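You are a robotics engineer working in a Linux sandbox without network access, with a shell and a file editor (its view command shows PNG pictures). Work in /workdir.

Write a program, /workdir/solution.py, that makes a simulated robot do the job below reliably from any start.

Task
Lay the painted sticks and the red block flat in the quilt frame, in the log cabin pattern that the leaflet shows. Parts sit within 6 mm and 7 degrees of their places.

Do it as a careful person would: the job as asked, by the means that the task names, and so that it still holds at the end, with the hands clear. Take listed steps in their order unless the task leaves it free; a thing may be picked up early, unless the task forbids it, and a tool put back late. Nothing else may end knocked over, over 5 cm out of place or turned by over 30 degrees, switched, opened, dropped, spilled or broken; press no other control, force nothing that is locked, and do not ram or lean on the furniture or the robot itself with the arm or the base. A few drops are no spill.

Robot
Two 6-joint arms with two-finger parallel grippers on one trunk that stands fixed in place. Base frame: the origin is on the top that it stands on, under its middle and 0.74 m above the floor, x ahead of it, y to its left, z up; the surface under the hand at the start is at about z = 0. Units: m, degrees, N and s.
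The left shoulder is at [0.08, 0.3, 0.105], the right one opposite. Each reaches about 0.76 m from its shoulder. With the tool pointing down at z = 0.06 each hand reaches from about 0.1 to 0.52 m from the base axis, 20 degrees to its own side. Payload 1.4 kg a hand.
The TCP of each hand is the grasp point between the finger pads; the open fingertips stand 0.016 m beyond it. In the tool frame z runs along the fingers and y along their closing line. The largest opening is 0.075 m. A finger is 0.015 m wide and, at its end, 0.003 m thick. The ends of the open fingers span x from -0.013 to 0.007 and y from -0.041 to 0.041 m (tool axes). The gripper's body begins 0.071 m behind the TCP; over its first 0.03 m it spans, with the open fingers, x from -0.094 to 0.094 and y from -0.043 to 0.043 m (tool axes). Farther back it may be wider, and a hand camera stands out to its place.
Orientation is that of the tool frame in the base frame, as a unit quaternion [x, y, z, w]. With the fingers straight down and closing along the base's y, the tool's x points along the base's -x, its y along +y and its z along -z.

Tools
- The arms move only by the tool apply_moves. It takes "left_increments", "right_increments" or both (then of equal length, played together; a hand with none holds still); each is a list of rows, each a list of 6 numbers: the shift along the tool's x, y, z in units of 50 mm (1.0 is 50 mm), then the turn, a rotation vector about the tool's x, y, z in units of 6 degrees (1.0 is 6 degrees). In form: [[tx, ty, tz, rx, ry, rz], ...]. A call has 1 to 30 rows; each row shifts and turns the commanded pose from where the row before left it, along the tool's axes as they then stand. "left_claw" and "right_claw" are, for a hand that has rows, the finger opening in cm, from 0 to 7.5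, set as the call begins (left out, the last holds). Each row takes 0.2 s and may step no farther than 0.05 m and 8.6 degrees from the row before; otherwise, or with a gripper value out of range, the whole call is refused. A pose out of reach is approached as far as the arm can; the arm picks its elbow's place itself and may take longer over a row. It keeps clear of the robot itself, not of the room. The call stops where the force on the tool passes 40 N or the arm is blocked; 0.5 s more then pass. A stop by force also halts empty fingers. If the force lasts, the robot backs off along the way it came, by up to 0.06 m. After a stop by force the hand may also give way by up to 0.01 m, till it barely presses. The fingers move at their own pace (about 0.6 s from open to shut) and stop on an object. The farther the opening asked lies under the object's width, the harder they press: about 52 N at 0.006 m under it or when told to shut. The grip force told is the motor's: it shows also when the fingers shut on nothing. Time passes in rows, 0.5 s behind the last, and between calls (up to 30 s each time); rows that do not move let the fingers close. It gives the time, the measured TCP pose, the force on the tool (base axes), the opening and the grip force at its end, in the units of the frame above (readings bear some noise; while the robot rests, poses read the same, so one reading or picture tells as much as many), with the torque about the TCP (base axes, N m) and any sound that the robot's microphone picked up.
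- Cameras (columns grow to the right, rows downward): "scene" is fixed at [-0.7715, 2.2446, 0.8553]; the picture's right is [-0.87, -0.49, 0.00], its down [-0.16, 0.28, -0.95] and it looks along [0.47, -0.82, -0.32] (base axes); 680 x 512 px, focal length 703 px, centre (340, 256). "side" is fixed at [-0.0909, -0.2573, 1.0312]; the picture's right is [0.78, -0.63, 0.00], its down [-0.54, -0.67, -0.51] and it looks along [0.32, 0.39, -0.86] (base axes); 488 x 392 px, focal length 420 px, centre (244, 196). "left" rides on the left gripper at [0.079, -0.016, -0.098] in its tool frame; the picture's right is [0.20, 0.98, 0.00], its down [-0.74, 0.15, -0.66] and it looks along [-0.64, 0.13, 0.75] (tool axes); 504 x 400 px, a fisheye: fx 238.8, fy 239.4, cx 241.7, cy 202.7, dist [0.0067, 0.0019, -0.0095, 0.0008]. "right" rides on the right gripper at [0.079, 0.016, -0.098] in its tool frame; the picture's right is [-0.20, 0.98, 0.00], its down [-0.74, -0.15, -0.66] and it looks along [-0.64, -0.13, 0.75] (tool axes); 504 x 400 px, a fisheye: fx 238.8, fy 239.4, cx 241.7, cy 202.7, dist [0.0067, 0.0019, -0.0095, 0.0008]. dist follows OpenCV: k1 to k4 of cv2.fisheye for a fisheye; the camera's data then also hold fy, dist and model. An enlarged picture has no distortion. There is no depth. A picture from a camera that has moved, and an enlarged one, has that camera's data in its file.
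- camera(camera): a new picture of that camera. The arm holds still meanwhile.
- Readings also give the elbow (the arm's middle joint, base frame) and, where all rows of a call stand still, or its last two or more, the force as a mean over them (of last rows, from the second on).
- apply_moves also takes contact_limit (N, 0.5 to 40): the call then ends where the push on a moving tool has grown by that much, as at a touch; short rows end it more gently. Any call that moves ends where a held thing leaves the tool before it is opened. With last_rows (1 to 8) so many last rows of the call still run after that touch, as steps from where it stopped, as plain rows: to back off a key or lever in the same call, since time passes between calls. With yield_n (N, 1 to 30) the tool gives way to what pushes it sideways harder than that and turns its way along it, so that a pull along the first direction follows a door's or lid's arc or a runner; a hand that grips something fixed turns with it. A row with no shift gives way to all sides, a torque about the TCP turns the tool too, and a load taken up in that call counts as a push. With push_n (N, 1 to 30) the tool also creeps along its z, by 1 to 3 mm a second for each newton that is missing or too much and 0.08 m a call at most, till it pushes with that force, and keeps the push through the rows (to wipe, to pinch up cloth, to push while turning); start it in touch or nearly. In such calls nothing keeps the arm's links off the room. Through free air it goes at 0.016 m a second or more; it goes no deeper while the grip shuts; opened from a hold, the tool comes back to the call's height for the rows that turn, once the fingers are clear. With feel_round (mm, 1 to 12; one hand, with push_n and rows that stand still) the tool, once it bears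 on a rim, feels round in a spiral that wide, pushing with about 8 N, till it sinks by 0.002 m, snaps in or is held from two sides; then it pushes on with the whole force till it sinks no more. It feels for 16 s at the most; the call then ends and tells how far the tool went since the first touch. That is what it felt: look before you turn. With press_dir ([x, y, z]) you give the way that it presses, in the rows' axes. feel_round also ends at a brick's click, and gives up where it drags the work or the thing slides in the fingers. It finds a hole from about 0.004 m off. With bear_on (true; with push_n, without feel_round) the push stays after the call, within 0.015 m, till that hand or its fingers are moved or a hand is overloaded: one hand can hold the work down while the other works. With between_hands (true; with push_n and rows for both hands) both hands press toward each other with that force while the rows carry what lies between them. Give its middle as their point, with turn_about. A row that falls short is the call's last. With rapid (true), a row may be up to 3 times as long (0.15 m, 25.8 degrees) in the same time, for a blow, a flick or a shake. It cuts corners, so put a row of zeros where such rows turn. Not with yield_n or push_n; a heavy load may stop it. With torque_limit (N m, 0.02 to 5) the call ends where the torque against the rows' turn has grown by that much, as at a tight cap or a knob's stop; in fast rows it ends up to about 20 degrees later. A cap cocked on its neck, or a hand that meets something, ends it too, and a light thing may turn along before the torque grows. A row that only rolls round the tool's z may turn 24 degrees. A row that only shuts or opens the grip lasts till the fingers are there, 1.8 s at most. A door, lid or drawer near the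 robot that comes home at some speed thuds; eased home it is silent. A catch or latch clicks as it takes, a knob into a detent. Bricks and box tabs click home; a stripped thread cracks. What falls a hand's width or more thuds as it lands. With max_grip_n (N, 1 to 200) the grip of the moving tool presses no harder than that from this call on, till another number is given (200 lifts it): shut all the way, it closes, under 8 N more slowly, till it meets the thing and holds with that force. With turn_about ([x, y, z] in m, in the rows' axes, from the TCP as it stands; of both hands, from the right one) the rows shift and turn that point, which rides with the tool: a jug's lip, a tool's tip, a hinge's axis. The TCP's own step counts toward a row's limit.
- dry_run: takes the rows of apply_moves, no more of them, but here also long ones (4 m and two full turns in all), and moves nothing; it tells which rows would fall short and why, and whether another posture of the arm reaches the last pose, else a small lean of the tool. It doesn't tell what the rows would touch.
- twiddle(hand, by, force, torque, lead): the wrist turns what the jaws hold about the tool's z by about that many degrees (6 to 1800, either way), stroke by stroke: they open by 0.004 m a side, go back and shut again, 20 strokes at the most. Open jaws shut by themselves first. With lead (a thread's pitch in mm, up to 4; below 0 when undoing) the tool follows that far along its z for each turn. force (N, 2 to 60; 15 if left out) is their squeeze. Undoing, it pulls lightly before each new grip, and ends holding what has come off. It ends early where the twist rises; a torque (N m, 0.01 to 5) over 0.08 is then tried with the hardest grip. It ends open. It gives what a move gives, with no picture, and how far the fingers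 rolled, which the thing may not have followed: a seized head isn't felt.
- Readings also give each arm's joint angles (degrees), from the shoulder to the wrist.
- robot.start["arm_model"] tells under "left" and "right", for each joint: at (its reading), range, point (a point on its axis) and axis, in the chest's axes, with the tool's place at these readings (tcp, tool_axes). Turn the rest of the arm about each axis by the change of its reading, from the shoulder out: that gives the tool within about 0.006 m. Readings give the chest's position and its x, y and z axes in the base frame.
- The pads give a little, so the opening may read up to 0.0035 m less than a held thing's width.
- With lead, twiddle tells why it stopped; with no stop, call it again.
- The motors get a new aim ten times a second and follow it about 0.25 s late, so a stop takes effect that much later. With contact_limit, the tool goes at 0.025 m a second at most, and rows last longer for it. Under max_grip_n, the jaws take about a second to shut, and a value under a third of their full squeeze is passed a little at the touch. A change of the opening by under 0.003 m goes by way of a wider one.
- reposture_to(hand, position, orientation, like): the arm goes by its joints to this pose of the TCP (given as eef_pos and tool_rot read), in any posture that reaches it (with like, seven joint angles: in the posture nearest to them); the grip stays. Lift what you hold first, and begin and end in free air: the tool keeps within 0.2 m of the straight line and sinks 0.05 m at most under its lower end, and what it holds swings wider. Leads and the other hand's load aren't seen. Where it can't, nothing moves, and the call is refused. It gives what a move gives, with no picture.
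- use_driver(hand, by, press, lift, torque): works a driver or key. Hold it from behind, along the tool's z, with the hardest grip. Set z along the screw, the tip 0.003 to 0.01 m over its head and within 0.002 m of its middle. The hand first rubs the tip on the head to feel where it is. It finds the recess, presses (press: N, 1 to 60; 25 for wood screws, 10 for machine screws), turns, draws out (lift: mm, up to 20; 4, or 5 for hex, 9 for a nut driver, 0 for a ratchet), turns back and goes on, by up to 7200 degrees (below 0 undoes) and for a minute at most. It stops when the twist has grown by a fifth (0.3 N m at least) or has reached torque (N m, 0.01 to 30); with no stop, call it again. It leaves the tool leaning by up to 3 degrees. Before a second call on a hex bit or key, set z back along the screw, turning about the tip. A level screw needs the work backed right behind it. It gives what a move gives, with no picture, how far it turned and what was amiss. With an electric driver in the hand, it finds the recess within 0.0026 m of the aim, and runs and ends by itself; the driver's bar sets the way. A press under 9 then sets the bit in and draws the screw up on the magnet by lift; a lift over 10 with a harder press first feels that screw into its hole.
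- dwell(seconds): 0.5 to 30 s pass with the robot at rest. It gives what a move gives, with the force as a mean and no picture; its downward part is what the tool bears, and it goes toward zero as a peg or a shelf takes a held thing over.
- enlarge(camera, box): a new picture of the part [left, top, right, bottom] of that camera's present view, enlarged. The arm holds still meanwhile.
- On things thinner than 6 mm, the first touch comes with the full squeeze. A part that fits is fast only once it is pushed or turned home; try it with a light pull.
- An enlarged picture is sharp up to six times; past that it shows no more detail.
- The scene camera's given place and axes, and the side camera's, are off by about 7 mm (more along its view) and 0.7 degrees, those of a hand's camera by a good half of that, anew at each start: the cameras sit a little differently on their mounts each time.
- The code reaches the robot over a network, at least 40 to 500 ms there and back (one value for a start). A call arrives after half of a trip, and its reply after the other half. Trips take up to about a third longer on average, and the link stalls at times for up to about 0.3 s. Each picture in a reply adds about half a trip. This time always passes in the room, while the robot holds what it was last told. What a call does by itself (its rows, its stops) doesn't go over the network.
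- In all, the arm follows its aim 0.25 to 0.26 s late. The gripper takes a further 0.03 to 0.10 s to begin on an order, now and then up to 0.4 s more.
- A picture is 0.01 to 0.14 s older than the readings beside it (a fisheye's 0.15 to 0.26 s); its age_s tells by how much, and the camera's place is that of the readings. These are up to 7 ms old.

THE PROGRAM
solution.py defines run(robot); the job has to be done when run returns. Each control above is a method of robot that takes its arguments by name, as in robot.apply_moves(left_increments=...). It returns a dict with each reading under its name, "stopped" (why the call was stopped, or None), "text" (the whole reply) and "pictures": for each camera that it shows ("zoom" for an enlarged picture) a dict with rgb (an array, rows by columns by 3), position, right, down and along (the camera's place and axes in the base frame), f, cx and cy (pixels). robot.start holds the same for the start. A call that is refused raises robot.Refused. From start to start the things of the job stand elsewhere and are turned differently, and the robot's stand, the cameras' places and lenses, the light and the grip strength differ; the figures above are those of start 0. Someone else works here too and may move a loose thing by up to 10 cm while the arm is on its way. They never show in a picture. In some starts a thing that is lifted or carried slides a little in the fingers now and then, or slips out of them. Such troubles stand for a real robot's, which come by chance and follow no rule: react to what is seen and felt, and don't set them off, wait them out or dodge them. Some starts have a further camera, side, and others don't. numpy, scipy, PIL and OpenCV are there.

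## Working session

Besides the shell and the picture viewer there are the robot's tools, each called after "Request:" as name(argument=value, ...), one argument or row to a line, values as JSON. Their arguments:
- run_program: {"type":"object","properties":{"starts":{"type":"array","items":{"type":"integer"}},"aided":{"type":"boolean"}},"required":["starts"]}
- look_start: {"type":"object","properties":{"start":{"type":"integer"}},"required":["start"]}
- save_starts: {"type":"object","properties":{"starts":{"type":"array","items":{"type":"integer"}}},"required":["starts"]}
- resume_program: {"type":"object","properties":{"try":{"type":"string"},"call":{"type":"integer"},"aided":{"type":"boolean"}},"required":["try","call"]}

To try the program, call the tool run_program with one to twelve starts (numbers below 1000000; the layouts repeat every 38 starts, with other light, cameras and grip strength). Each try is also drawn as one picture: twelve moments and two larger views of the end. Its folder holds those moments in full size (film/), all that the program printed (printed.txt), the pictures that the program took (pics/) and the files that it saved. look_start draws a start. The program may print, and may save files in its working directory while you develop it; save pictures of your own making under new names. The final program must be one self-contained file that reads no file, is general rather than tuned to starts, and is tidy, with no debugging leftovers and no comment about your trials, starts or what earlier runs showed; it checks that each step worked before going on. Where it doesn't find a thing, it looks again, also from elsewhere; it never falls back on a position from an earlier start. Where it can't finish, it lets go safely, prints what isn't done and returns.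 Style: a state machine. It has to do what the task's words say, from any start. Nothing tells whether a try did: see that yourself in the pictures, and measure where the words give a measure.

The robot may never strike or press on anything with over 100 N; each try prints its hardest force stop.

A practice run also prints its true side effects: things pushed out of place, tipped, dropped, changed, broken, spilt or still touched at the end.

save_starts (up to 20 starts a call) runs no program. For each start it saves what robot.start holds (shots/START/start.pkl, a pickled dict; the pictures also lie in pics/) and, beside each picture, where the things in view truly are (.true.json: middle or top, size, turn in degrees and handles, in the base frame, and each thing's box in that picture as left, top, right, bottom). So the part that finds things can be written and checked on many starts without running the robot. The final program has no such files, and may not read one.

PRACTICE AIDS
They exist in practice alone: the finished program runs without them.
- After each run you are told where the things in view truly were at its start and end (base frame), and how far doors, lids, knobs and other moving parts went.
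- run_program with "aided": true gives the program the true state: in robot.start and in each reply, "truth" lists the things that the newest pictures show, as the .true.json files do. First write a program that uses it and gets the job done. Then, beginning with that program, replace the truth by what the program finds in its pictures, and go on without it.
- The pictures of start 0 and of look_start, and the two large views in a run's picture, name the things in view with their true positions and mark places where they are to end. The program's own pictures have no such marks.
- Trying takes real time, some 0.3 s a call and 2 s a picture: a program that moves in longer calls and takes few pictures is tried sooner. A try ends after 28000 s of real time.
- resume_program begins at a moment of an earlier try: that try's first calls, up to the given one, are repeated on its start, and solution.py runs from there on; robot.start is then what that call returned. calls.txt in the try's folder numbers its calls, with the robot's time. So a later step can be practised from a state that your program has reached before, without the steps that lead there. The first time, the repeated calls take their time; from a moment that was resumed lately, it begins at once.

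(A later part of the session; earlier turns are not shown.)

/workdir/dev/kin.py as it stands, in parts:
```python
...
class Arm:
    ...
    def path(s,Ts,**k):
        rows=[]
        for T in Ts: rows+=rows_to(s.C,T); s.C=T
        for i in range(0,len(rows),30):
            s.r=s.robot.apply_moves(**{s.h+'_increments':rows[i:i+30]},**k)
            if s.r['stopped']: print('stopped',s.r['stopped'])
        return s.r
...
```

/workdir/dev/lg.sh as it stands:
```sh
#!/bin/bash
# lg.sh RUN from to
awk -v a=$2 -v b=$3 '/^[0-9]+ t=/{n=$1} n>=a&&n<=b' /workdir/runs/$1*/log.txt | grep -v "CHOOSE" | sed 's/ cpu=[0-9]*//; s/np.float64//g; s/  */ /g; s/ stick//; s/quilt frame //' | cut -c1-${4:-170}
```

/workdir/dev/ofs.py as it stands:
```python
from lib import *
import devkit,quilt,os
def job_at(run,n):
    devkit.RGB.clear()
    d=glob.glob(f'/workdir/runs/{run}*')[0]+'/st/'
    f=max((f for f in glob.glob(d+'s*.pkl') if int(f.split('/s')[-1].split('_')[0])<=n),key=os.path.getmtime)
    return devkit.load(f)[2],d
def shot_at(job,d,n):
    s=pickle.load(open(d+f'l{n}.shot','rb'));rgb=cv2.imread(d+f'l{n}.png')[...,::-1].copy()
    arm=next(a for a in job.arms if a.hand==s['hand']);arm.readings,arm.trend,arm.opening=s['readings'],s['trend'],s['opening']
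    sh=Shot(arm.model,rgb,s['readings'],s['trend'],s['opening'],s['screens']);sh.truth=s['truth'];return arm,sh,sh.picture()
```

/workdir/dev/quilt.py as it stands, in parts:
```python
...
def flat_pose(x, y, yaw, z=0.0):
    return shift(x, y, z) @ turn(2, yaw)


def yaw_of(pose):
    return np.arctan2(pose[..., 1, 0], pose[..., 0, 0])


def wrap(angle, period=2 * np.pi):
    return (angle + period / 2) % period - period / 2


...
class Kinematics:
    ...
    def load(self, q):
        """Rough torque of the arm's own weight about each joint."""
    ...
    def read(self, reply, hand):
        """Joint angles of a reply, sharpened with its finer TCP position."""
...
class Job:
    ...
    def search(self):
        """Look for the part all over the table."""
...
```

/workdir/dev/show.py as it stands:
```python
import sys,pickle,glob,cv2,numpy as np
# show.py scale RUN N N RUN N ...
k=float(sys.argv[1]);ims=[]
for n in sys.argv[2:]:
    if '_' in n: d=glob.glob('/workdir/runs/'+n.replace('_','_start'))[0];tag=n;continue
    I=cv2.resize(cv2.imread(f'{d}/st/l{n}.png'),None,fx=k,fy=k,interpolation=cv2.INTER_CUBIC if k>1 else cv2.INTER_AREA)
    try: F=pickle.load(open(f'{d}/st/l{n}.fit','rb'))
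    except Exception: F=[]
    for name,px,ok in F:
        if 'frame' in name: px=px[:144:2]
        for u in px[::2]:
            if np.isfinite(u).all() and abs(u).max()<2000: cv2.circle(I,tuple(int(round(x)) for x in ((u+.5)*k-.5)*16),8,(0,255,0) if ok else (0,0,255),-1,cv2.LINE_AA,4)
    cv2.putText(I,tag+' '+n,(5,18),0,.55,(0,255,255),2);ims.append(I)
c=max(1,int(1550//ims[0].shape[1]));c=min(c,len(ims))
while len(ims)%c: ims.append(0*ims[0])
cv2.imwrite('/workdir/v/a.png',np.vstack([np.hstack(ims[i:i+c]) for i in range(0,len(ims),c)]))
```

```bash
cd /workdir; dev/lg.sh 020_start44 914 965 200; echo; dev/lg.sh 020_start48 892 940 200; echo; dev/lg.sh 020_start42 836 880 200
```

```text
914 t=1329 PLAN red block 
916 t=1329 APPROACH red block at [314.9 722.9 9. ] yaw 79 left direct grasp [ 0. 8. 17.9] z [-0.0, -0.5, -0.87] open 53
 look 920 left tcp [309.9 730.2 109.7]
920 t=1339 GRASP red block 
 go 923 settle miss [ 1.8 -0.4 2.3] F [-2.6, -4.6, 0.4]
 go 924 settle miss [ 1.9 -0.5 3.4] F [0.1, 0.0, 0.1]
 go 925 settle miss [ 2.1 -0.2 4. ] F [0.2, 0.3, 1.0]
 go 926 settle miss [ 1.9 -0.5 2.9] F [0.9, 0.3, 0.9]
 go 927 settle miss [ 1.7 -0.8 2.1] F [-0.3, -4.3, 0.6]
 fingers 928 0.0 -> 34.6
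 look 930 left tcp [309.6 725.9 58.7]
 fit hold red block d [-0.7 0.2 -0.1 0.1 0.1 0.1] vis [0.9 0.2 1. 0.2] sup [0.6 0.1 1. 0.2] str 0.2
 fit hold red block d [-1.5 0.3 0.3 0. 6.5 0.1] vis [0.9 0.2 1. 0.2] sup [0.4 0.2 1. 0.2] str 1.1
930 t=1353 BRING red block 
 look 934 left tcp [361.8 282. 131.8]
 fit frame d [ 2.5 1. 2.4 -0. -0.7 0.4] 15.0/27.1 0.59 firm str 1.5
934 t=1358 INSERT red block 
 way (array([1, 1]), 0.0, 90)
 look 938 left tcp [316.6 225.8 77.5]
 fit hold red block d [0.4 0.3 0.3 0.1 0.1 0. ] vis [0.9 0.2 1. 0.2] sup [0.6 0.2 0.9 0.2] str 0.4
 fit hold red block d [-0.1 0.2 1.2 -0. 2.4 0.3] vis [0.9 0.2 1. 0.2] sup [0.6 0.2 1. 0.2] str 0.6
 fit frame d [ 0.9 -2.6 0.7 0.2 1.2 -0.7] 10.0/18.0 0.71 firm str 2.4
 heights [11.2 32.2] [18. 18.]
 go 939 settle miss [2.8 1.9 0.3] F [-3.0, -1.2, 0.2]
 go 940 settle miss [3.2 1.8 0.4] F [2.0, 2.2, -1.7]
 go 941 settle miss [3. 1.5 0.4] F [1.8, 2.6, -1.1]
 go 942 settle miss [2.5 1.3 1. ] F [0.5, -0.3, 2.0]
 heights [12.2 33.2] [18. 18.]
 go 943 insert miss [ 2.6 -1.6 1.5] F [-2.7, -2.2, 0.5]
 go 944 insert miss [2.9 0. 2.9] F [2.6, 3.1, 1.4]
 go 945 insert miss [1.3 0.2 4.6] F [-1.9, -0.1, 3.8]
 look 946 left tcp [323.1 224. 54.4]
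 fit hold red block d [-0.4 0. 0.2 0.1 0.1 0.1] vis [1. 0.2 1. 0.2] sup [0.9 0.2 1. 0.2] str 0.3
 fit hold red block d [-0.7 -0.1 1. 0.1 2.8 0.3] vis [0.9 0.2 1. 0.2] sup [0.9 0.2 1. 0.2] str 0.5
 heights [14.3 14.5] [18. 18.]
 fingers 947 43.0 -> 42.5
 go 948 let_go miss [2.5 0.1 3.3] F [2.0, 1.8, -1.1]
948 t=1380 PRESS red block 
 DEV 953 [-0.2 0.8 2.7 -3.9 0.2 -0.1] q [-27.8 6.6 100.9 75.1 -1.5 60.9]
 go 953 press miss [-0.8 2. 11.1] F [1.1, -1.6, 9.9]
 go 954 press miss [1.4 0.6 1.7] F [0.1, -0.4, -3.7]
954 t=1395 CHECK red block 
 look 957 left tcp [262.2 188.7 119.6]
 fit frame d [-2.1 0.8 0.8 0.6 -0.6 0.8] 13.7/27.2 0.51 firm str 1.2
 fit part red block d [ 0.6 2.3 0.4 -0. -0.1 -0.5] vis [1. 1. 1. 1.] sup [0. 0.9 1. 0.6] str 0.2
 look 960 left tcp [298.8 220.9 92.1]
 fit frame d [-1. 1. 2.1 -0.9 -0.8 -0.9] 12.5/26.4 0.47 firm str 1.7
 fit part red block d [ 0.3 0.8 0.4 0.2 -0. -0.7] vis [1. 1. 1. 1.] sup [0. 1. 0.9 0.2] str 0.2
 look 963 left tcp [287.8 220.5 143.9]
 fit frame d [-0.5 -0.4 2.8 0.1 -0.4 1.5] 15.2/26.7 0.51 firm str 1.4
 fit part red block d [ 0.3 1.1 1.2 -0.2 -0.1 -2.3] vis [1. 1. 1. 1.] sup [0. 0.9 0.9 0.4] str 0.6
 TROUBLE it does not show in the frame
963 t=1405 RECOVER red block 
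 anchor 964 recover
964 t=1406 SEARCH red block 
 look 967 left tcp [191.6 99.2 207.5]
 look 970 left tcp [231.8 407.3 215. ]
 look 973 left tcp [180.6 -95.1 232. ]
 look 976 left tcp [489.9 278.8 128.5]
 look 979 left tcp [274.1 -62.4 193.7]
 look 982 left tcp [109.5 569.3 104.9]
 look 985 left tcp [205.8 547.1 237. ]
 look 988 left tcp [256.8 238.3 255.1]
 look 994 right tcp [ 277.9 -279.3 230.3]
 look 997 right tcp [123.2 -61.5 110.7]
 look 1000 right tcp [178.7 29.6 206.8]
 look 1003 right tcp [ 469.4 -239.8 160.3]
 look 1006 right tcp [243.3 18.7 205.9]
 look 1009 right tcp [231.4 42.4 224. ]
 look 1013 right tcp [ 242.7 -233.6 277.3]
 look 1016 right tcp [170.1 124.4 270. ]
 TROUBLE it is not to be seen

892 t=1331 PLAN red block 
894 t=1331 APPROACH red block at [129.3 488.5 8.9] yaw 71 left direct grasp [ 0. 8. 17.9] z [-0.0, -0.5, -0.87] open 53
 look 898 left tcp [118.4 506.9 128.5]
898 t=1340 GRASP red block 
 go 901 settle miss [0.7 0.2 0.4] F [0.8, -3.4, 0.0]
 go 902 settle miss [ 1.1 -0.4 0.1] F [-0.3, -1.1, 2.0]
 fingers 903 0.0 -> 34.6
 look 905 left tcp [121.9 498.5 51.3]
 fit hold red block d [-0.8 0.1 -0.1 0.2 0.2 -0.1] vis [0.9 0.2 1. 0.2] sup [0.9 0.2 1. 0.2] str 0.3
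 fit hold red block d [-1.3 -0. -0.5 0. 4.1 -0.2] vis [0.9 0.2 1. 0.2] sup [0.9 0.2 1. 0.2] str 0.7
905 t=1350 BRING red block 
 look 910 left tcp [352.1 292. 193.9]
 fit frame d [ 3.1 1.7 2.4 -0.7 -1. -0.3] 18.1/26.3 0.72 firm str 2.1
910 t=1363 INSERT red block 
 way (array([1, 1]), 0.0, 270)
 look 914 left tcp [327.1 300.7 78.2]
 fit hold red block d [ 0.3 0.1 0.1 0. -0. -0. ] vis [0.9 0.2 1. 0.2] sup [0.7 0.2 0.9 0.2] str 0.2
 fit hold red block d [ 0.2 0. 0.5 0.1 0.7 -0.1] vis [0.9 0.2 1. 0.2] sup [0.7 0.2 1. 0.2] str 0.3
 fit frame d [-0.3 0.1 3.1 -0.6 -0.8 0.2] 8.4/13.3 0.60 firm str 1.6
 heights [11.2 32.2] [18. 18.]
 go 915 settle miss [ 1.1 -1.1 1.5] F [-4.0, 0.4, -2.3]
 go 916 settle miss [ 1.6 -0.7 1.8] F [-0.7, -0.3, -0.3]
 go 917 settle miss [ 1.6 -0.3 1.6] F [-0.6, 0.6, 0.4]
 go 918 settle miss [ 1.7 -0.2 1.4] F [0.2, -0.4, 1.5]
 heights [12.5 33.6] [18. 18.]
 go 919 insert miss [ 0.3 -1.9 2.2] F [-3.9, -1.6, -0.3]
 go 920 insert miss [1.8 1.2 3.5] F [3.4, -1.1, 0.9]
 DEV 921 [ 0.1 0.3 1.2 -1.6 1. -0.1] q [-22.3 13.5 102.4 75.7 -23.8 61.4]
 go 921 insert miss [0.8 0.6 4.9] F [-0.9, -0.3, 3.6]
 look 922 left tcp [328.6 304. 55.2]
 fit hold red block d [-0.1 -0.2 0.1 0.1 -0. -0.1] vis [0.9 0.2 1. 0.2] sup [0.8 0.2 1. 0.2] str 0.2
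 fit hold red block d [-0.3 -0.1 0.1 0.2 1.2 -0.2] vis [0.9 0.2 1. 0.2] sup [0.8 0.2 1. 0.2] str 0.2
 heights [14.7 14.4] [18. 18.]
 fingers 923 43.0 -> 42.4
 go 924 let_go miss [ 1.9 -0.9 1.1] F [0.4, 0.7, -2.3]
924 t=1386 PRESS red block 
 DEV 929 [ 0.1 0.7 1.9 -5.1 -2.1 -0.2] q [ 11.5 2.5 106.3 73.6 5.2 -81.4]
 go 929 press miss [-10.1 -8.6 9.2] F [-0.7, -1.3, 8.3]
 go 930 press miss [ 1.5 -0.7 1. ] F [0.2, 0.2, -1.7]
930 t=1400 CHECK red block 
 look 933 left tcp [288.6 270.2 145.9]
 fit frame d [-0.7 -1.7 1.2 0.5 -0.4 -0.2] 17.4/27.2 0.69 firm str 0.9
 fit part red block d [0. 0. 0. 0. 0. 0.] vis [0. 0. 0. 0.] sup [0. 0. 0. 0.] str 0.0
 DEV 935 [ 0.4 -1. 1.4 -0.9 0.4 0.3] q [ 3.9 -9. 102.7 66.9 5.1 -9.7]
 anchor 936 resync
 look 937 left tcp [324.1 301.9 106.5]
 fit frame d [ 0.5 0. 0.7 0.4 -0.6 -0.2] 17.5/26.7 0.68 firm str 1.2
 fit part red block d [0. 0. 0. 0. 0. 0.] vis [0. 0. 0. 0.] sup [0. 0. 0. 0.] str 0.0
 look 940 left tcp [289.1 278.9 95.8]
 fit frame d [-0.9 -0.2 0.8 0.1 -0.6 0.3] 14.5/26.7 0.53 firm str 1.3
 fit part red block d [0. 0. 0. 0. 0. 0.] vis [0. 0. 0. 0.] sup [0. 0. 0. 0.] str 0.0
 TROUBLE it does not show in the frame
940 t=1412 RECOVER red block 
 anchor 941 recover

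836 t=1352 PLAN red block 
838 t=1352 APPROACH red block at [219.9 511.3 15.6] yaw 90 left direct grasp [-0. -6.1 18.1] z [0.0, 0.38, -0.92] open 53
 look 841 left tcp [230.7 514.2 76.8]
841 t=1357 GRASP red block 
 go 844 settle miss [ 0.5 -0.3 -0.4] F [-3.9, -2.5, -0.5]
 go 845 settle miss [-0.2 -1. -0. ] F [0.3, -0.1, 2.1]
 fingers 846 0.0 -> 34.5
 look 848 left tcp [227.1 514.4 62.6]
 fit hold red block d [-0.2 -0. -0.2 0.2 0.2 -0.1] vis [1. 0.2 0.9 0.2] sup [1. 0.2 0.8 0.2] str 0.3
 fit hold red block d [-0.5 -0.1 -0.8 0.1 2. -0.1] vis [1. 0.2 0.9 0.2] sup [1. 0.2 0.8 0.2] str 0.4
848 t=1366 BRING red block 
 look 852 left tcp [258.4 258.3 156.5]
 fit frame d [-0.8 -0.7 1.4 0.7 -0.4 0.4] 15.7/25.6 0.71 firm str 1.3
852 t=1373 INSERT red block 
 way (array([-1, -1]), 0.0, 270)
 look 856 left tcp [299.3 265.1 75.5]
 fit hold red block d [ 0.1 0.2 -0.3 0.1 0.1 -0.2] vis [1. 0.2 0.9 0.2] sup [0.8 0.2 0.3 0.1] str 0.4
 fit hold red block d [-0.7 0.1 -2. 0.1 -0.9 0.4] vis [1. 0.2 0.9 0.2] sup [0.7 0.2 0.3 0.2] str 1.0
 fit frame d [ 1.1 0.5 1.1 0.3 0. -0.6] 10.2/17.1 0.70 firm str 0.7
 heights [11.2 32.2] [18. 18.]
 go 857 settle miss [-1.3 0.1 -1. ] F [2.4, 2.6, 1.4]
 go 858 settle miss [-1.7 -0.3 -0.7] F [-0.6, -0.1, 1.1]
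 heights [10.5 31.3] [18. 18.]
 go 859 insert miss [2.2 1.9 1.8] F [3.4, 2.6, 1.1]
 go 860 insert miss [ 1.1 1.9 -0.8] F [-3.2, -1.8, -1.1]
 go 861 insert miss [-0.1 -0. -1.4] F [-3.5, -2.0, -0.4]
 look 862 left tcp [299.8 266.3 47.6]
 fit hold red block d [-0.2 0. -0.1 0.1 0.2 -0.1] vis [1. 0.2 0.9 0.2] sup [1. 0.2 0.9 0.2] str 0.4
 fit hold red block d [-0.6 -0.1 -0.6 0.1 2.9 -0.1] vis [1. 0.2 0.9 0.2] sup [1. 0.2 0.9 0.2] str 0.5
 heights [7.9 8.2] [18. 18.]
 fingers 863 43.0 -> 43.3
 go 864 let_go miss [0. 0.1 1.2] F [0.2, 0.2, -1.7]
864 t=1393 PRESS red block 
 go 869 press miss [0.2 1.3 3.4] F [1.2, 0.0, 5.4]
 go 870 press miss [-0.1 0.7 1.2] F [-0.6, 0.8, -2.4]
870 t=1409 CHECK red block 
 look 873 left tcp [265.4 270.3 110.5]
 fit frame d [-2.4 0.1 2.3 0.6 -0.8 0.4] 15.7/27.1 0.56 firm str 1.7
 fit part red block d [-0.5 -2.7 -0.1 0.2 -0. 0.1] vis [0. 1. 1. 0.] sup [0. 0.9 1. 0. ] str 0.2
 offset [ 1.3 -2.7 -3.7 -0.7 0.3 -0.1]
873 t=1414 FINISH red block 
END 875 1418.6 laid 17 troubles 0
TRUTH n 15 worst mm/deg/tilt [2.2 0. 0. ]
```

```bash
cd /workdir; python dev/show.py 1 020_44 938 946 960 020_48 914 922 937
```

```text
(no output)
```

View /workdir/v/a.png

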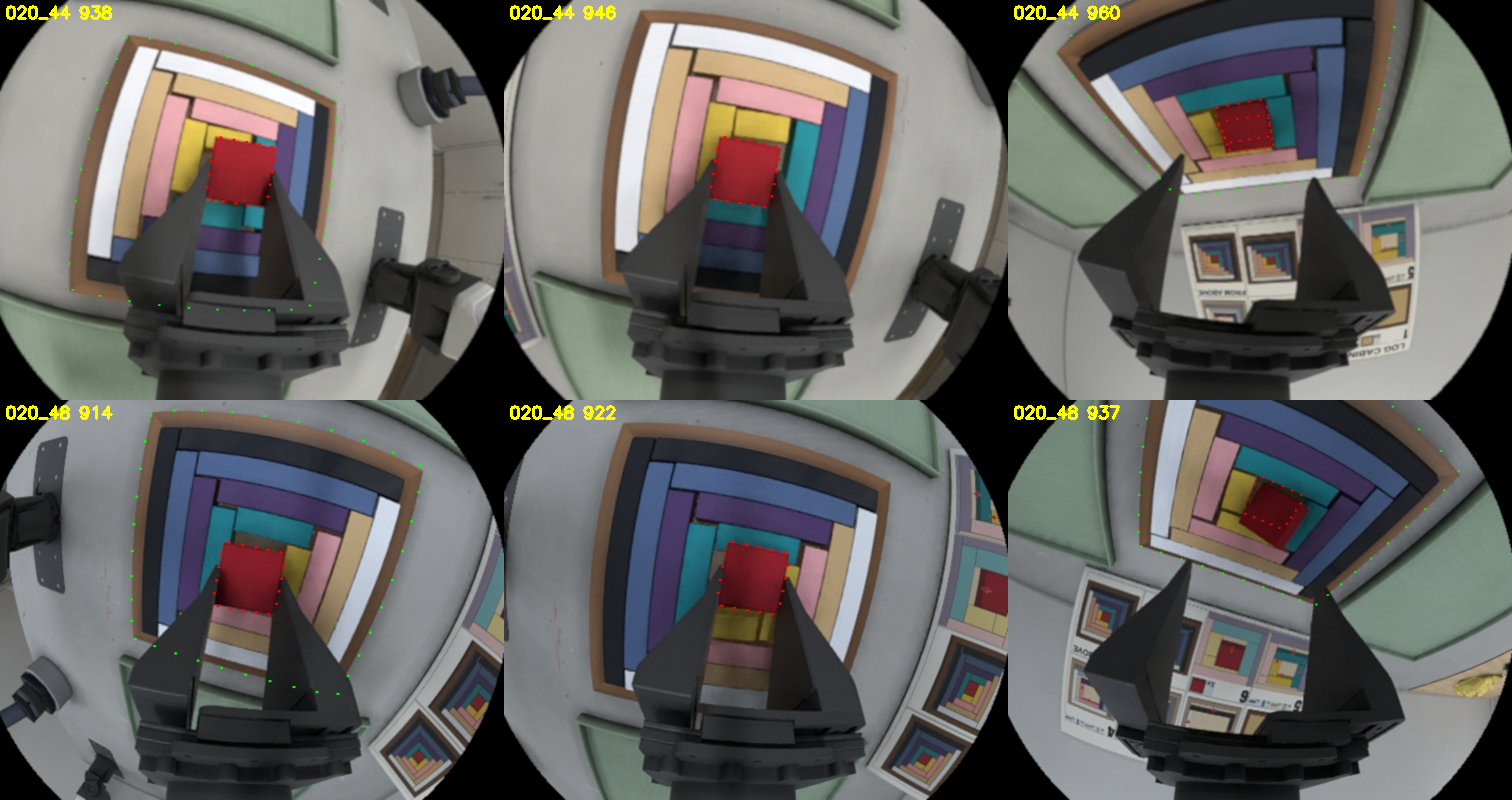

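```bash
cd /workdir/dev; cat > t43.py <<'E'
from ofs import *
R={}
for s in (38,40,41,42,43,44,46,48,49,51,53):
    job,d=job_at(f'020_start{s}',10**5)
    f=max(glob.glob(d+'l*.shot'),key=os.path.getmtime);T=pickle.load(open(f,'rb'))['truth']
    f=T['quilt frame'];y=yaw_of(job.world.frame.pose);F=flat_pose(*f['centre'][:2],y+wrap(f['yaw']*DEG-y,np.pi/2))
    for p in job.world.laid:
        if p.name in T:
            t=T[p.name];o=inv(F@p.slot)@flat_pose(*t['centre'][:2],t['yaw']*DEG,t['centre'][2]);R.setdefault(p.name,[]).append(np.r_[o[:3,3]*1e3,wrap(yaw_of(o),p.period)/DEG])
            if t['tilt']>5: print(s,p.name,t)
for k,v in R.items(): print(k.ljust(20),np.mean(v,0),np.std(v,0),np.min(v,0)[:2],np.max(v,0)[:2],T[k]['size'])
print(T['quilt frame'])
E
python t43.py; cd ..; grep -h -B0 "fit hold" runs/020_*/log.txt | awk '{print}' | python -c "
import sys,re,numpy as np
D=[]
for l in sys.stdin:
    m=re.search(r'hold (.*) d \[(.*?)\]',l);D.append([float(x) for x in m[2].split()])
D=np.array(D);print(len(D),np.percentile(abs(D),[50,90,99,100],axis=0))"
```

```text
51 long teal stick {'name': 'long teal stick', 'centre': [0.189, 0.1, 0.02], 'size': [0.072, 0.018, 0.018], 'yaw': -87.0, 'tilt': 90, 'foot_top_z': [0.011, 0.029]}
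53 long yellow stick {'name': 'long yellow stick', 'centre': [0.337, 0.209, 0.02], 'size': [0.054, 0.018, 0.018], 'yaw': 90.0, 'tilt': 90, 'foot_top_z': [0.011, 0.029]}
long white stick     [ 0.3 -0.2 -0.1 -0. ] [0.7 0.5 0.  0. ] [-1.  -0.9] [1.2 0.7] [0.162, 0.018, 0.018]
short white stick    [ 0.  -0.2 -0.1 -0. ] [0.7 0.5 0.  0. ] [-1.  -0.7] [1.4 0.7] [0.144, 0.018, 0.018]
long blue stick      [ 0.6 -0.4 -0.1  0. ] [0.5 0.3 0.  0. ] [-0.4 -0.6] [1.3 0.1] [0.144, 0.018, 0.018]
short blue stick     [ 0.1 -0.6 -0.1  0. ] [1.1 0.3 0.  0. ] [-2.  -1.3] [ 1.7 -0.1] [0.126, 0.018, 0.018]
long beige stick     [ 1.  -0.6 -0.1 -0. ] [0.8 0.3 0.  0. ] [-0.7 -1.2] [ 2.  -0.1] [0.126, 0.018, 0.018]
short beige stick    [-0.7 -0.5 -0.1 -0. ] [1.  0.3 0.  0. ] [-2.  -0.9] [1.5 0.5] [0.108, 0.018, 0.018]
long purple stick    [ 0.4 -1.  -0.1  0. ] [1.  0.6 0.  0. ] [-1.  -1.7] [2.5 0.1] [0.108, 0.018, 0.018]
short purple stick   [ 0.4 -0.8 -0.1 -0. ] [0.9 0.4 0.  0. ] [-1.  -1.5] [ 2.  -0.1] [0.09, 0.018, 0.018]
long pink stick      [-0.  -0.5 -0.1 -0.1] [1.4 0.7 0.  0.3] [-2.  -1.5] [2.  1.1] [0.09, 0.018, 0.018]
short pink stick     [-0.7 -1.  -0.1  0.1] [1.  0.5 0.  0.3] [-2.  -1.6] [ 1.6 -0.4] [0.072, 0.018, 0.018]
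long teal stick      [ 0.6 -1.3 -0.1  0. ] [1.2 0.4 0.  0. ] [-1.7 -1.7] [ 2.5 -0.6] [0.072, 0.018, 0.018]
short teal stick     [ 0.6 -1.2 -0.1 -0.1] [1.3 0.4 0.  0.3] [-1.5 -1.5] [ 2.5 -0.6] [0.054, 0.018, 0.018]
long yellow stick    [-0.2 -0.6 -0.1  0.1] [1.5 1.2 0.  1. ] [-2. -2.] [2. 2.] [0.054, 0.018, 0.018]
short yellow stick   [-0.1 -0.6 -0.1  1.5] [1.3 1.  0.  1.4] [-1.5 -1.6] [2.2 1. ] [0.036, 0.018, 0.018]
red block            [-0.6  0.5 -0.1  0.3] [1.3 1.6 0.  0.7] [-2. -2.] [2.1 2.2] [0.036, 0.036, 0.018]
{'name': 'quilt frame', 'centre': [0.312, 0.218, 0.01], 'size': [0.213, 0.213, 0.02], 'yaw': -93.0, 'tilt': 0, 'foot_top_z': [0.0, 0.02]}Traceback (most recent call last):
  File "<string>", line 5, in <module>
    m=re.search(r'hold (.*) d \[(.*?)\]',l);D.append([float(x) for x in m[2].split()])
                                                                        ~^^^
TypeError: 'NoneType' object is not subscriptable
```

```bash
cd /workdir; dev/lg.sh 020_start46 120 165 170 | grep -v "go .* settle"; echo; dev/lg.sh 020_start53 162 196 170| grep -v "go .* settle"
```

```text
120 t=242 PLAN long black 
124 t=280 APPROACH long black at [463.1 -54.9 14. ] yaw 104 left direct grasp [ 6.1 -0. 15.1] z [-0.38, 0.0, -0.92] open 35
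 look 127 left tcp [444. -24.5 92.6]
127 t=286 GRASP long black 
 fingers 135 0.0 -> 16.3
 look 137 left tcp [465.1 -48.5 55. ]
 fit hold long black s d [ 0.6 -0.3 -0.3 -0.2 -0. -0.9] vis [1. 0.4 0. 0.6] sup [1. 0.4 0. 0.5] str 0.4
137 t=303 BRING long black 
 look 141 left tcp [195.2 260.6 101.5]
 fit frame d [-1.4 0.3 -2.3 0.2 0.5 -0.1] 4.1/5.0 0.64 firm str 1.2
141 t=309 INSERT long black 
 way None
141 t=309 PUT_DOWN long black 
 look 146 left tcp [142. 503.4 47.5]
 fit hold long black s d [ 1.8 1.1 -1.5 -0.9 0.6 0.1] vis [1. 0.5 0. 0.6] sup [0.8 0.5 0. 0.4] str 2.2
 go 147 put_down miss [3.4 6.6 6. ] F [1.0, -1.1, 3.6]
 TROUBLE it came down on something
147 t=325 RECOVER long black 
 anchor 149 recover
 look 150 left tcp [146. 516.5 50.4]
 fit hold long black s d [-0.3 -0. -0.8 -0.6 0. -0.1] vis [1. 0.5 0. 0.6] sup [1. 0.4 0. 0.5] str 1.1
150 t=328 BRING long black 
 look 155 left tcp [242. 266.6 105.9]
 fit frame d [ 2.3 0.4 -0. 0.1 -0.1 0.4] 5.2/5.6 0.86 firm str 0.2
155 t=340 INSERT long black 
 way (array([-1, 0]), (0.012), 180)
 look 159 left tcp [206.2 226.4 57.2]
 fit hold long black s d [-0.2 -0.1 -0.6 -0.4 -0.2 -0. ] vis [1. 0.5 0. 0.6] sup [1. 0.4 0. 0.5] str 0.8
 fit frame d [-0. -1.9 -0.9 0.3 -0.4 -0.1] 4.4/5.5 0.78 firm str 0.8
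 heights [ 1.5 15.5] [7.9 7.9]
 heights [ 2.7 17.3] [7.9 7.9]
 go 162 insert miss [-0.5 -1.7 0.1] F [0.7, -3.5, 0.2]
 go 163 insert miss [ 0.4 -1.6 3.6] F [-0.9, 2.8, 6.2]
 go 164 insert miss [ 0.2 -0.8 5. ] F [-0.6, 2.9, 8.0]
 look 165 left tcp [206.6 228.1 37.2]
 fit hold long black s d [ 0.6 -0.3 -0.7 -0.5 0.5 0.4] vis [1. 0.5 0. 0.6] sup [1. 0.4 0. 0.5] str 0.9
 heights [1.7 5. ] [7.9 7.9]
 TROUBLE it did not go down
165 t=356 RECOVER long black 
 anchor 167 recover
 look 168 left tcp [212.9 226.8 56.3]
 fit hold long black s d [-0.8 -0.1 -0.5 -0.4 0.2 0. ] vis [1. 0.5 0. 0.6] sup [1. 0.4 0. 0.6] str 0.7

162 t=332 PLAN short black 
164 t=332 APPROACH short black at [143.4 84.2 9. ] yaw 76 left direct grasp [ 0. -0. 14.] z [-0.0, 0.0, -1.0] open 35
 look 167 left tcp [139.7 97.6 81. ]
167 t=339 GRASP short black 
 fingers 174 0.0 -> 16.6
 look 176 left tcp [144.4 73.3 49.2]
 fit hold short black d [-0.2 -0.2 -0.2 -0.3 0. -0.1] vis [1. 0.4 0. 0.5] sup [1. 0.4 0. 0.5] str 0.4
176 t=353 BRING short black 
 DEV 179 [-0.2 0.2 -1.8 0.9 -0.7 -0.6] q [ -7.9 -15.6 92.7 90.5 -11.3 1.3]
 anchor 180 resync
 look 181 left tcp [262.1 301.3 173.4]
 fit frame d [-0.2 0.1 -0.5 -0.1 -0.3 -0.1] 8.5/9.8 0.77 firm str 0.5
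181 t=361 INSERT short black 
 way (array([-1, 0]), (0.012), 0)
 look 185 left tcp [321.2 284.2 59.9]
 fit hold short black d [-0. -0.1 -0.2 -0.2 0.1 -0. ] vis [1. 0.4 0. 0.5] sup [0. 0.4 0. 0.4] str 0.3
 fit hold short black d [ 6.8 -0.2 -0.9 -0.3 -0.6 0. ] vis [0.5 0.5 0. 0.6] sup [0.5 0.4 0. 0.4] str 0.4
 fit frame d [ 0.6 -0.8 -1.5 -0.1 0.5 0. ] 3.8/4.1 0.89 firm str 1.0
 heights [ 1.4 25.1] [ 7.9 18. ]
 heights [ 6.5 28.2] [ 7.9 18. ]
 TROUBLE its first end did not dip in
189 t=373 RECOVER short black 
 anchor 191 recover
 look 192 left tcp [334.6 283.2 71.4]
 fit hold short black d [-1.3 -0.1 0.3 0.3 -0.3 -0.1] vis [0.7 0.5 0. 0.6] sup [0.7 0.5 0. 0.4] str 0.5
192 t=376 BRING short black 
 look 196 left tcp [259.2 330.4 156.5]
 fit frame d [-0.1 0.5 -0.6 0. -0.4 0.1] 8.0/9.8 0.75 firm str 0.9
196 t=380 INSERT short black 
 way (array([1, 0]), (0.012), 0)
 look 200 left tcp [333.3 284.1 60.9]
 fit hold short black d [ 0.9 0. -0.2 -0.3 0.3 0.3] vis [0.5 0.5 0. 0.6] sup [0.5 0.4 0. 0.4] str 0.6
 fit hold short black d [-5.7 0. -0.8 -0.2 3. -0. ] vis [1. 0.4 0. 0.5] sup [1. 0.4 0. 0.5] str 0.5
 fit frame d [-0.5 -0.2 0.1 0. -0.3 0.1] 3.4/3.6 0.91 firm str 0.6
 heights [ 9. 15.1] [18. 7.9]
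 heights [ 7.3 12.9] [18. 7.9]
 go 204 insert miss [3.2 0.5 1. ] F [4.8, -0.6, 0.3]
 go 205 insert miss [ 2.7 0.4 -0.9] F [-2.5, 0.8, -1.5]
 go 206 insert miss [ 1. 0.8 -0.3] F [7.6, -0.7, 0.6]
 look 207 left tcp [321.7 285.1 32.3]
 fit hold short black d [ 0.9 0.1 -0.1 -0. -0.1 -0. ] vis [1. 0.5 0. 0.6] sup [1. 0.5 0. 0.6] str 0.1
 heights [-1.5 -1.3] [18. 7.9]
 fingers 208 25.0 -> 24.4
 go 209 let_go miss [0.2 0.2 0.3] F [-0.8, -0.2, -2.9]
```

```bash
cd /workdir; python - <<'E'
import glob,re,numpy as np
n=0
for d in sorted(glob.glob('runs/020_*')):
    L=open(d+'/log.txt').read().split('\n');i=0;look=None;state=None
    for i,l in enumerate(L):
        if l.strip().startswith('look'): look=l.split()[1]
        m=re.match(r'\d+ t=\d+ cpu=\d+ (\w+)',l)
        if m: state=m[1]
        m=re.search(r'fit hold (.*?) +d \[(.*?)\] vis \[(.*?)\] sup \[(.*?)\] str (.*)',l)
        if m and 'fit hold' not in L[i-1]:
            P=lambda m:[np.array(m[k].split(),float) for k in(2,3,4)]
            d1,v1,s1=P(m);n+=1
            m2=re.search(r'fit hold (.*?) +d \[(.*?)\] vis \[(.*?)\] sup \[(.*?)\] str (.*)',L[i+1])
            use=d1;t=''
            if m2:
                d2,v2,s2=P(m2)
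                if s2.sum()>s1.sum()+.45: use=d2;t='WIDE';v1,s1=v2,s2
            if abs(use[0])>3.5 or abs(use[4])>3 or abs(use[2])>2.5: print(d[-7:],look,state,m[1],use,v1,s1,t)
print(n)
E
```

```text
start38 675 GRASP long purple [ 3.7 -0.8  0.5  0.1  0.2 -0.2] [0.  0.  0.7 0.4] [0.  0.  0.3 0.4] 
start38 911 GRASP short teal s [ 3.8  0.5 -0.  -0.2  0.  -0. ] [1.  0.2 0.7 0.2] [1.  0.2 0.  0. ] 
start40 194 INSERT short black [-3.6  0.  -0.  -0.1 -0.  -0. ] [1.  0.4 0.  0.5] [1.  0.4 0.  0.5] 
start40 886 GRASP red block [28.9 -0.8 -3.   0.3  1.6 -0.3] [1.  0.3 0.7 0.6] [0.8 0.3 0.6 0. ] WIDE
start40 890 PUT_DOWN red block [28.5 -0.8 -3.1 -0.   1.4 -0.4] [1.  0.3 0.7 0.6] [0.8 0.3 0.6 0. ] WIDE
start42 144 INSERT long black s [ 6.9  0.2 -1.8  0.6 -0.2 -0.2] [0.  0.6 1.  0.4] [0.  0.6 1.  0.4] WIDE
start42 579 GRASP long pink st [-5.9 -0.1  1.   0.  -6.5 -0.7] [0.2 0.5 1.  0.1] [0.2 0.5 0.8 0.1] WIDE
start42 583 PUT_DOWN long pink st [ 5.1  0.4  0.5 -0.1  0.   0.1] [0.2 0.5 0.7 0. ] [0.2 0.5 0.5 0. ] 
start42 807 GRASP short yellow [-4.  -0.  -0.1  0.  -0.  -0. ] [0.7 0.1 1.  0.1] [0.  0.  0.7 0.1] 
start42 822 INSERT short yellow [ 4.1 -0.   0.1 -0.   0.5  0. ] [0.7 0.  0.7 0. ] [0.  0.  0.7 0. ] WIDE
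start43 191 INSERT short black [-6.7 -0.2 -0.7 -0.1  0.1 -0. ] [1.  0.4 0.  0.6] [1.  0.4 0.  0.6] WIDE
start44 721 GRASP short teal s [-4.8 -0.1  0.  -0.  -0.1 -0.1] [0.7 0.3 1.  0.3] [0.  0.3 0.8 0.2] 
start46 661 INSERT short pink s [ 1.5 -0.  -0.5 -0.2 -3.7 -0.5] [0.5 0.3 1.  0.2] [0.5 0.3 1.  0.2] WIDE
start48 268 INSERT short white [-3.7  0.  -0.2  0.   0.4 -0.2] [1.  0.4 0.  0.6] [1.  0.4 0.  0.6] WIDE
start48 433 INSERT short beige [-3.6 -0.  -0.2 -0.  -0.2  0.1] [0.2 0.6 1.  0.4] [0.  0.4 0.8 0.4] 
start48 439 INSERT short beige [ 4.4  0.1 -0.4 -0.1 -1.5 -0.3] [0.  0.5 1.  0.3] [0.  0.5 1.  0.3] WIDE
start48 845 GRASP short yellow [ -3.9   0.4   0.9   0.  -22.8  -0.7] [0.7 0.2 1.  0.2] [0.7 0.2 0.5 0.2] WIDE
start48 849 PUT_DOWN short yellow [ -6.1   0.4   1.5   0.2 -21.   -0.7] [0.7 0.2 1.  0.2] [0.7 0.1 0.7 0.2] WIDE
start49 189 INSERT short black [ 7.9 -0.4 -0.4 -0.2  2.1 -0. ] [1.  0.5 0.  0.6] [1.  0.4 0.  0.4] WIDE
start49 199 INSERT short black [-8.1  0.2 -1.  -0.3 -2.1 -0.3] [1.  0.4 0.  0.5] [1.  0.4 0.  0.5] WIDE
start49 308 PUT_DOWN short white [ 9.7 -0.7  0.5 -0.2  0.9  0.9] [0.  0.9 0.7 0. ] [0.  0.8 0.7 0. ] WIDE
start49 450 GRASP long beige s [ 3.6  0.2  1.1  0.4  1.6 -0.4] [0.2 0.6 1.  0.1] [0.2 0.5 1.  0.1] WIDE
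start49 454 PUT_DOWN long beige s [ 1.2 -0.6  2.7  0.8  2.  -0.2] [0.2 0.6 1.  0.1] [0.2 0.5 1.  0.1] WIDE
start51 540 GRASP short purple [-2.7  1.5 -2.5 -0.  -5.6 -2.7] [0.7 0.8 1.  0.8] [0.  0.8 1.  0.7] WIDE
start51 544 PUT_DOWN short purple [1.3 0.1 1.5 0.5 4.  0.1] [0.7 0.8 1.  0.8] [0.5 0.8 1.  0.8] WIDE
start51 753 GRASP short teal s [-8.7  0.2  0.1 -0.  -0.2  0. ] [0.7 0.3 1.  0.3] [0.  0.3 0.8 0.1] WIDE
start53 185 INSERT short black [ 6.8 -0.2 -0.9 -0.3 -0.6  0. ] [0.5 0.5 0.  0.6] [0.5 0.4 0.  0.4] WIDE
start53 200 INSERT short black [-5.7  0.  -0.8 -0.2  3.  -0. ] [1.  0.4 0.  0.5] [1.  0.4 0.  0.5] WIDE
start53 736 PUT_DOWN short teal s [ 9.6 -0.6  1.1  0.3  0.6 -0.4] [1.  0.3 0.5 0.2] [0.7 0.2 0.  0.2] WIDE
660
```

```bash
cd /workdir; python - <<'E'
import glob,pickle,os
for run,name in (('020_start51','long teal stick'),('020_start53','long yellow stick')):
    last=None
    for f in sorted(glob.glob(f'runs/{run}/st/l*.shot'),key=lambda f:int(f.split('/l')[-1][:-5])):
        t=pickle.load(open(f,'rb'))['truth'].get(name)
        if t and (t['centre'],t['tilt'])!=last: last=(t['centre'],t['tilt']);print(run,f.split('/')[-1],t['centre'],t['yaw'],t['tilt'])
E
dev/lg.sh 020_start53 806 880 150| grep -v "go .* settle"
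```

```text
020_start51 l9.shot [0.305, -0.066, 0.014] -174.0 0
020_start51 l540.shot [0.311, -0.066, 0.014] -174.0 0
020_start51 l544.shot [0.33, -0.065, 0.014] -174.0 0
020_start51 l688.shot [0.335, -0.062, 0.041] -174.0 5
020_start51 l692.shot [0.257, -0.11, 0.04] -135.0 0
020_start51 l700.shot [0.265, -0.121, 0.014] -133.0 90
020_start51 l709.shot [0.271, -0.115, 0.043] -133.0 89
020_start51 l713.shot [0.208, 0.055, 0.106] -73.0 79
020_start51 l717.shot [0.203, 0.105, 0.052] -86.0 90
020_start51 l723.shot [0.203, 0.1, 0.021] -86.0 90
020_start51 l728.shot [0.203, 0.1, 0.02] -86.0 90
020_start51 l739.shot [0.192, 0.1, 0.02] -85.0 90
020_start51 l767.shot [0.189, 0.1, 0.02] -87.0 90
020_start53 l9.shot [0.422, 0.434, 0.014] -169.0 0
020_start53 l798.shot [0.428, 0.435, 0.043] -169.0 5
020_start53 l802.shot [0.233, 0.226, 0.13] 110.0 22
020_start53 l806.shot [0.324, 0.204, 0.053] 87.0 9
020_start53 l814.shot [0.328, 0.209, 0.02] 88.0 0
020_start53 l830.shot [0.338, 0.209, 0.02] 88.0 0
020_start53 l842.shot [0.323, 0.21, 0.02] 87.0 90
020_start53 l855.shot [0.337, 0.209, 0.02] 91.0 90
816 t=1365 CHECK long yellow 
 look 819 left tcp [279.5 197.6 123.2]
 fit frame d [-2.2 -0.1 2. 0.9 -0.6 0.6] 17.5/26.7 0.52 firm str 1.9
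 fit part long yellow d [ 1. -2.6 -1.5 -0.4 0. -0.4] vis [1. 1. 1. 1.] sup [1. 1. 1. 0.9] str 0.8
 offset [ 1. 9.4 -1.5 -0.4 0. -0.4]
819 t=1370 PUSH long yellow 
 go 826 push miss [-0.5 -2.4 -1.6] F [-4.7, 0.7, -0.9]
 go 827 push miss [ 1.5 -1.6 -0.9] F [-0.1, -0.2, -2.3]
827 t=1387 CHECK long yellow 
 look 830 left tcp [266.8 207.8 103.5]
 fit frame d [ 0.3 -0.1 1.2 0.4 -1. -0.5] 15.5/27.0 0.62 firm str 1.9
 fit part long yellow d [ 0.4 -4.1 -3. -1.5 -0.8 1.6] vis [1. 1. 1. 1.] sup [1. 0.9 1. 1. ] str 1.5
 offset [ 0.4 -4.1 -3. -1.5 -0.8 1.6]
830 t=1391 PLAN long yellow 
830 t=1391 DRAG long yellow at [338.5 206.6 18.8] yaw 89
 look 833 left tcp [331.5 199.2 149.5]
 go 837 drag miss [ 2.3 -4.1 7.5] F [-5.5, 0.6, 6.7]
 go 838 drag miss [ 1.1 -1.4 -0.2] F [2.7, 0.0, 0.1]
 look 842 left tcp [306.9 202.4 150.4]
842 t=1424 CHECK long yellow 
 look 845 left tcp [265.4 152.7 97.3]
 fit frame d [ 0.2 -0.3 1.6 1.3 -0.7 -0.2] 17.6/26.1 0.78 firm str 2.5
 fit part long yellow d [ 1.8 -0.1 0.2 -0.1 0.1 0.9] vis [0. 0.8 0.3 0.4] sup [0. 0.8 0.3 0.4] str 0.1
 offset [ 1.9 13.8 -2.4 0.9 0.3 -0.4]
845 t=1430 PUSH long yellow 
 go 851 push miss [-1.4 -2.7 -1.7] F [-3.9, 1.0, -0.8]
 go 852 push miss [-0.6 -1.6 -0.1] F [0.4, 1.0, -2.8]
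852 t=1446 CHECK long yellow 
 look 855 left tcp [253. 219.6 133.9]
 fit frame d [ 0.5 -0. 0.3 0. -0.4 -0.5] 17.1/27.8 0.60 firm str 0.8
 fit part long yellow d [ 1.6 1.1 -0.9 0. 0. 2.9] vis [1. 1. 1. 1.] sup [1. 1. 1. 0.9] str 0.5
 offset [ 1.6 1.1 -0.9 0. 0. 2.9]
855 t=1451 PLAN short yellow 
 dry left hand would fall short: row 21 (row 21: the arm would meet the robot's body; short by 0.027 m and 1.0 degrees; no clear posture reaches the l
 dry left hand would fall short: row 21 (row 21: the arm would meet the robot's body; short by 0.028 m and 1.0 degrees; no clear posture reaches the l
 dry left hand would fall short: row 21 (row 21: the arm would meet the robot's body; short by 0.012 m and 1.0 degrees; no clear posture reaches the l
 dry left hand would fall short: row 21 (row 21: the arm would meet the robot's body; short by 0.014 m and 1.0 degrees; no clear posture reaches the l
861 t=1451 APPROACH short yellow at [162.4 307.2 8.8] yaw 125 left RELAY grasp [-10.1 -2.5 14.7] z [0.13, 0.16, -0.98] open 30
 look 864 left tcp [203.1 295.3 55.4]
864 t=1461 GRASP short yellow 
 fingers 870 0.0 -> 16.5
 look 872 left tcp [180.1 293.8 37.3]
 fit hold short yellow d [-0.1 -0.4 0.2 0. -0. -0.1] vis [1. 0.3 0.7 0.3] sup [1. 0.3 0. 0.3] str 0.2
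 fit hold short yellow d [ 0.7 -0.4 0.7 0. -2.4 -0.2] vis [1. 0.3 0.7 0.3] sup [1. 0.3 0. 0.2] str 0.4
872 t=1473 PUT_DOWN short yellow 
 look 877 left tcp [170.5 65.5 49.1]
 fit hold short yellow d [ 0.2 0.1 -0.1 -0. -0. 0. ] vis [1. 0.3 0.7 0.3] sup [1. 0.3 0.5 0.3] str 0.2
 go 878 put_down miss [ 0.5 -0.9 -1.8] F [-0.9, 1.9, 1.6]
 fingers 879 25.0 -> 24.6
 go 880 let_go miss [-0.2 -2.2 -2.2] F [-0.3, 0.2, -1.7]
880 t=1490 PLAN short yellow 
```

```bash
cd /workdir; dev/lg.sh 020_start51 672 702 190; python dev/show.py 1 020_51 688 692 700
```

```text
674 t=1050 PLAN long teal 
678 t=1058 APPROACH long teal at [313.6 -64.5 13.6] yaw 6 right RELAY grasp [26. 0. 18.] z [0.0, 0.0, -1.0] open 35
 look 681 right tcp [344.1 -58.8 117.6]
681 t=1062 GRASP long teal 
 go 684 settle miss [-0.1 -0.9 -0.2] F [-5.1, -3.3, -0.8]
 go 685 settle miss [ 1. -0.4 -0.5] F [-0.3, -0.3, 2.6]
 fingers 686 0.0 -> 16.3
 look 688 right tcp [344.9 -58.5 60.8]
 fit hold long teal st d [ 0.6 -0.3 -0.1 0.1 0.1 0.6] vis [0.8 0.7 1. 0.7] sup [0. 0.5 1. 0.5] str 0.1
 fit hold long teal st d [ 0.7 -0.3 -0.6 0.1 -0.2 0.6] vis [0.8 0.7 1. 0.7] sup [0. 0.6 1. 0.6] str 0.3
688 t=1072 PUT_DOWN long teal 
 look 692 right tcp [259.7 -89.9 56.7]
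 fit hold long teal st d [ 0.6 -0.3 -0.1 0.1 -0.1 0.5] vis [0.8 0.7 1. 0.7] sup [0. 0.4 1. 0.6] str 0.2
 fit hold long teal st d [ 1.2 -0.3 -0.3 0.1 -2.7 0.8] vis [0.8 0.7 1. 0.7] sup [0. 0.4 1. 0.7] str 0.4
 go 693 put_down miss [1.1 0.6 4.9] F [0.1, 0.9, 4.9]
 fingers 694 25.0 -> 24.9
 go 695 let_go miss [-0.3 0.8 0.4] F [-0.6, -0.7, -2.5]
695 t=1082 PLAN long teal 
697 t=1082 APPROACH long teal at [ 241.2 -109.2 14. ] yaw 45 right direct grasp [-2.1 0. 14.6] z [0.13, 0.0, -0.99] open 35
 look 700 right tcp [ 246.5 -103.1 103.2]
700 t=1086 GRASP long teal 
 go 703 settle miss [-1. 1.7 -0.2] F [-2.9, -4.2, -0.8]
 go 704 settle miss [-0.8 1.8 -0. ] F [0.5, 0.4, 0.1]
 go 705 settle miss [-0.9 2. -0. ] F [0.9, 1.1, 0.8]
 go 706 settle miss [-1. 1.5 0.7] F [-0.6, 0.5, 2.4]
 fingers 707 0.0 -> 16.5
 look 709 right tcp [ 252.1 -115.2 56.4]
 fit hold long teal st d [ 0.5 0.1 0.4 -0.1 0.1 -0. ] vis [0.7 0.2 1. 0.3] sup [0. 0.2 0.3 0.2] str 0.6
 fit hold long teal st d [-1.7 0.1 1.2 0. 3.1 -0.4] vis [0.7 0.2 1. 0.3] sup [0. 0.2 0.3 0.2] str 0.6
```

View /workdir/v/a.png

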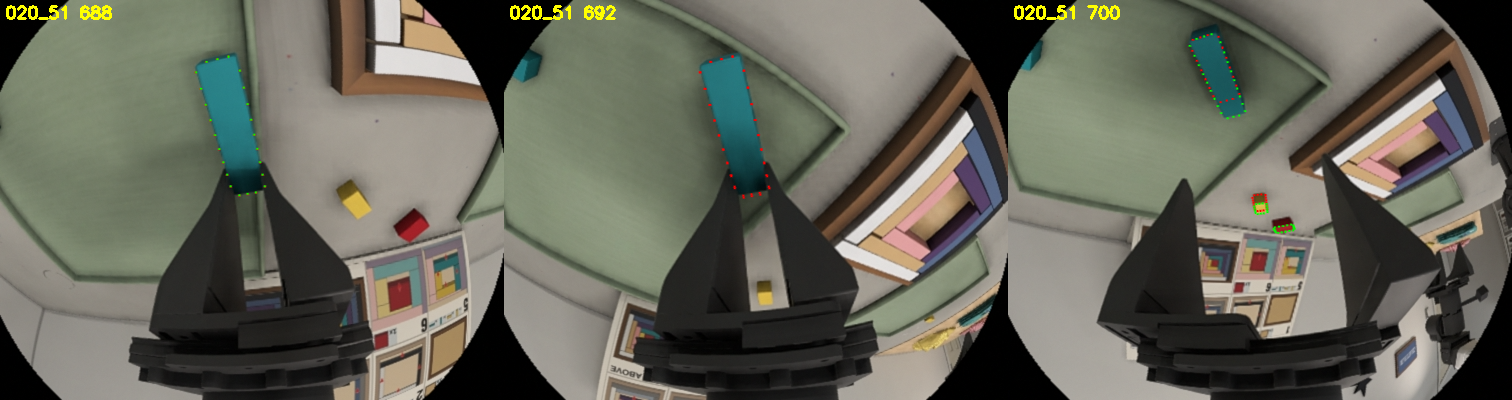

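```bash
cd /workdir; dev/lg.sh 020_start51 514 548 190; python dev/show.py 0.75 020_51 521 529 533 540
```

```text
514 t=802 PLAN short purple 
514 t=802 DRAG short purple at [ 170.3 -159.8 9. ] yaw 90
 look 517 left tcp [ 169.4 -154.8 81. ]
 go 520 drag miss [ 4.1 -2. 9.3] F [0.1, 4.1, 3.7]
 go 521 drag miss [ 4.8 -2.8 4.8] F [0.3, -0.9, 1.0]
 look 525 left tcp [ 150.5 -141.5 83.9]
525 t=826 PLAN short purple 
530 t=835 APPROACH short purple at [ 167.9 -158. 9.1] yaw 91 right RELAY grasp [39.6 6.1 17. ] z [-0.29, -0.38, -0.88] open 35
 look 533 right tcp [ 161.5 -117.8 63. ]
533 t=842 GRASP short purple 
 go 536 settle miss [-0.5 1.6 0.5] F [-0.5, -1.1, -0.2]
 go 537 settle miss [-1.2 0.7 0.1] F [-0.1, -0.4, 2.6]
 fingers 538 0.0 -> 17.9
 look 540 right tcp [ 156. -109.8 50.4]
 fit hold short purple d [-0.5 1.8 -0.3 -0.2 -0.1 -1.5] vis [0.7 0.8 1. 0.8] sup [0. 0.5 0.7 0.3] str 0.5
 fit hold short purple d [-2.7 1.5 -2.5 -0. -5.6 -2.7] vis [0.7 0.8 1. 0.8] sup [0. 0.8 1. 0.7] str 1.2
540 t=852 PUT_DOWN short purple 
 look 544 right tcp [ 219.4 -107.4 54.8]
 fit hold short purple d [0.6 0. 1.1 0.2 0.5 0.5] vis [0.7 0.8 1. 0.8] sup [0.3 0.7 0.8 0.7] str 1.6
 fit hold short purple d [1.3 0.1 1.5 0.5 4. 0.1] vis [0.7 0.8 1. 0.8] sup [0.5 0.8 1. 0.8] str 0.7
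 go 545 put_down miss [-1.1 1.6 2.8] F [-1.4, 2.0, 3.4]
 fingers 546 25.0 -> 24.9
 go 547 let_go miss [-0.3 1.1 -0. ] F [0.0, 0.3, -2.4]
547 t=863 PLAN short purple [ WARN:0@0.012] global loadsave.cpp:275 findDecoder imread_('/workdir/runs/020_start51/st/l521.png'): can't open/read file: check file path/integrity
Traceback (most recent call last):
  File "/workdir/dev/show.py", line 6, in <module>
    I=cv2.resize(cv2.imread(f'{d}/st/l{n}.png'),None,fx=k,fy=k,interpolation=cv2.INTER_CUBIC if k>1 else cv2.INTER_AREA)
cv2.error: OpenCV(4.12.0) /io/opencv/modules/imgproc/src/resize.cpp:4208: error: (-215:Assertion failed) !ssize.empty() in function 'resize'
```

```bash
cd /workdir; python dev/show.py 1 020_51 517 525 533 540 544 551 2>&1 | tail -1; ls runs/020_start51/st | grep -E "^l5[0-9]{2}.png" | tr '\n' ' '
```

```text
l501.png l514.png l517.png l525.png l533.png l540.png l544.png l555.png l566.png l570.png l574.png l580.png l585.png l594.png l599.png 
```

```bash
cd /workdir; python dev/show.py 1 020_51 517 525 533 540 544 555
```

```text
(no output)
```

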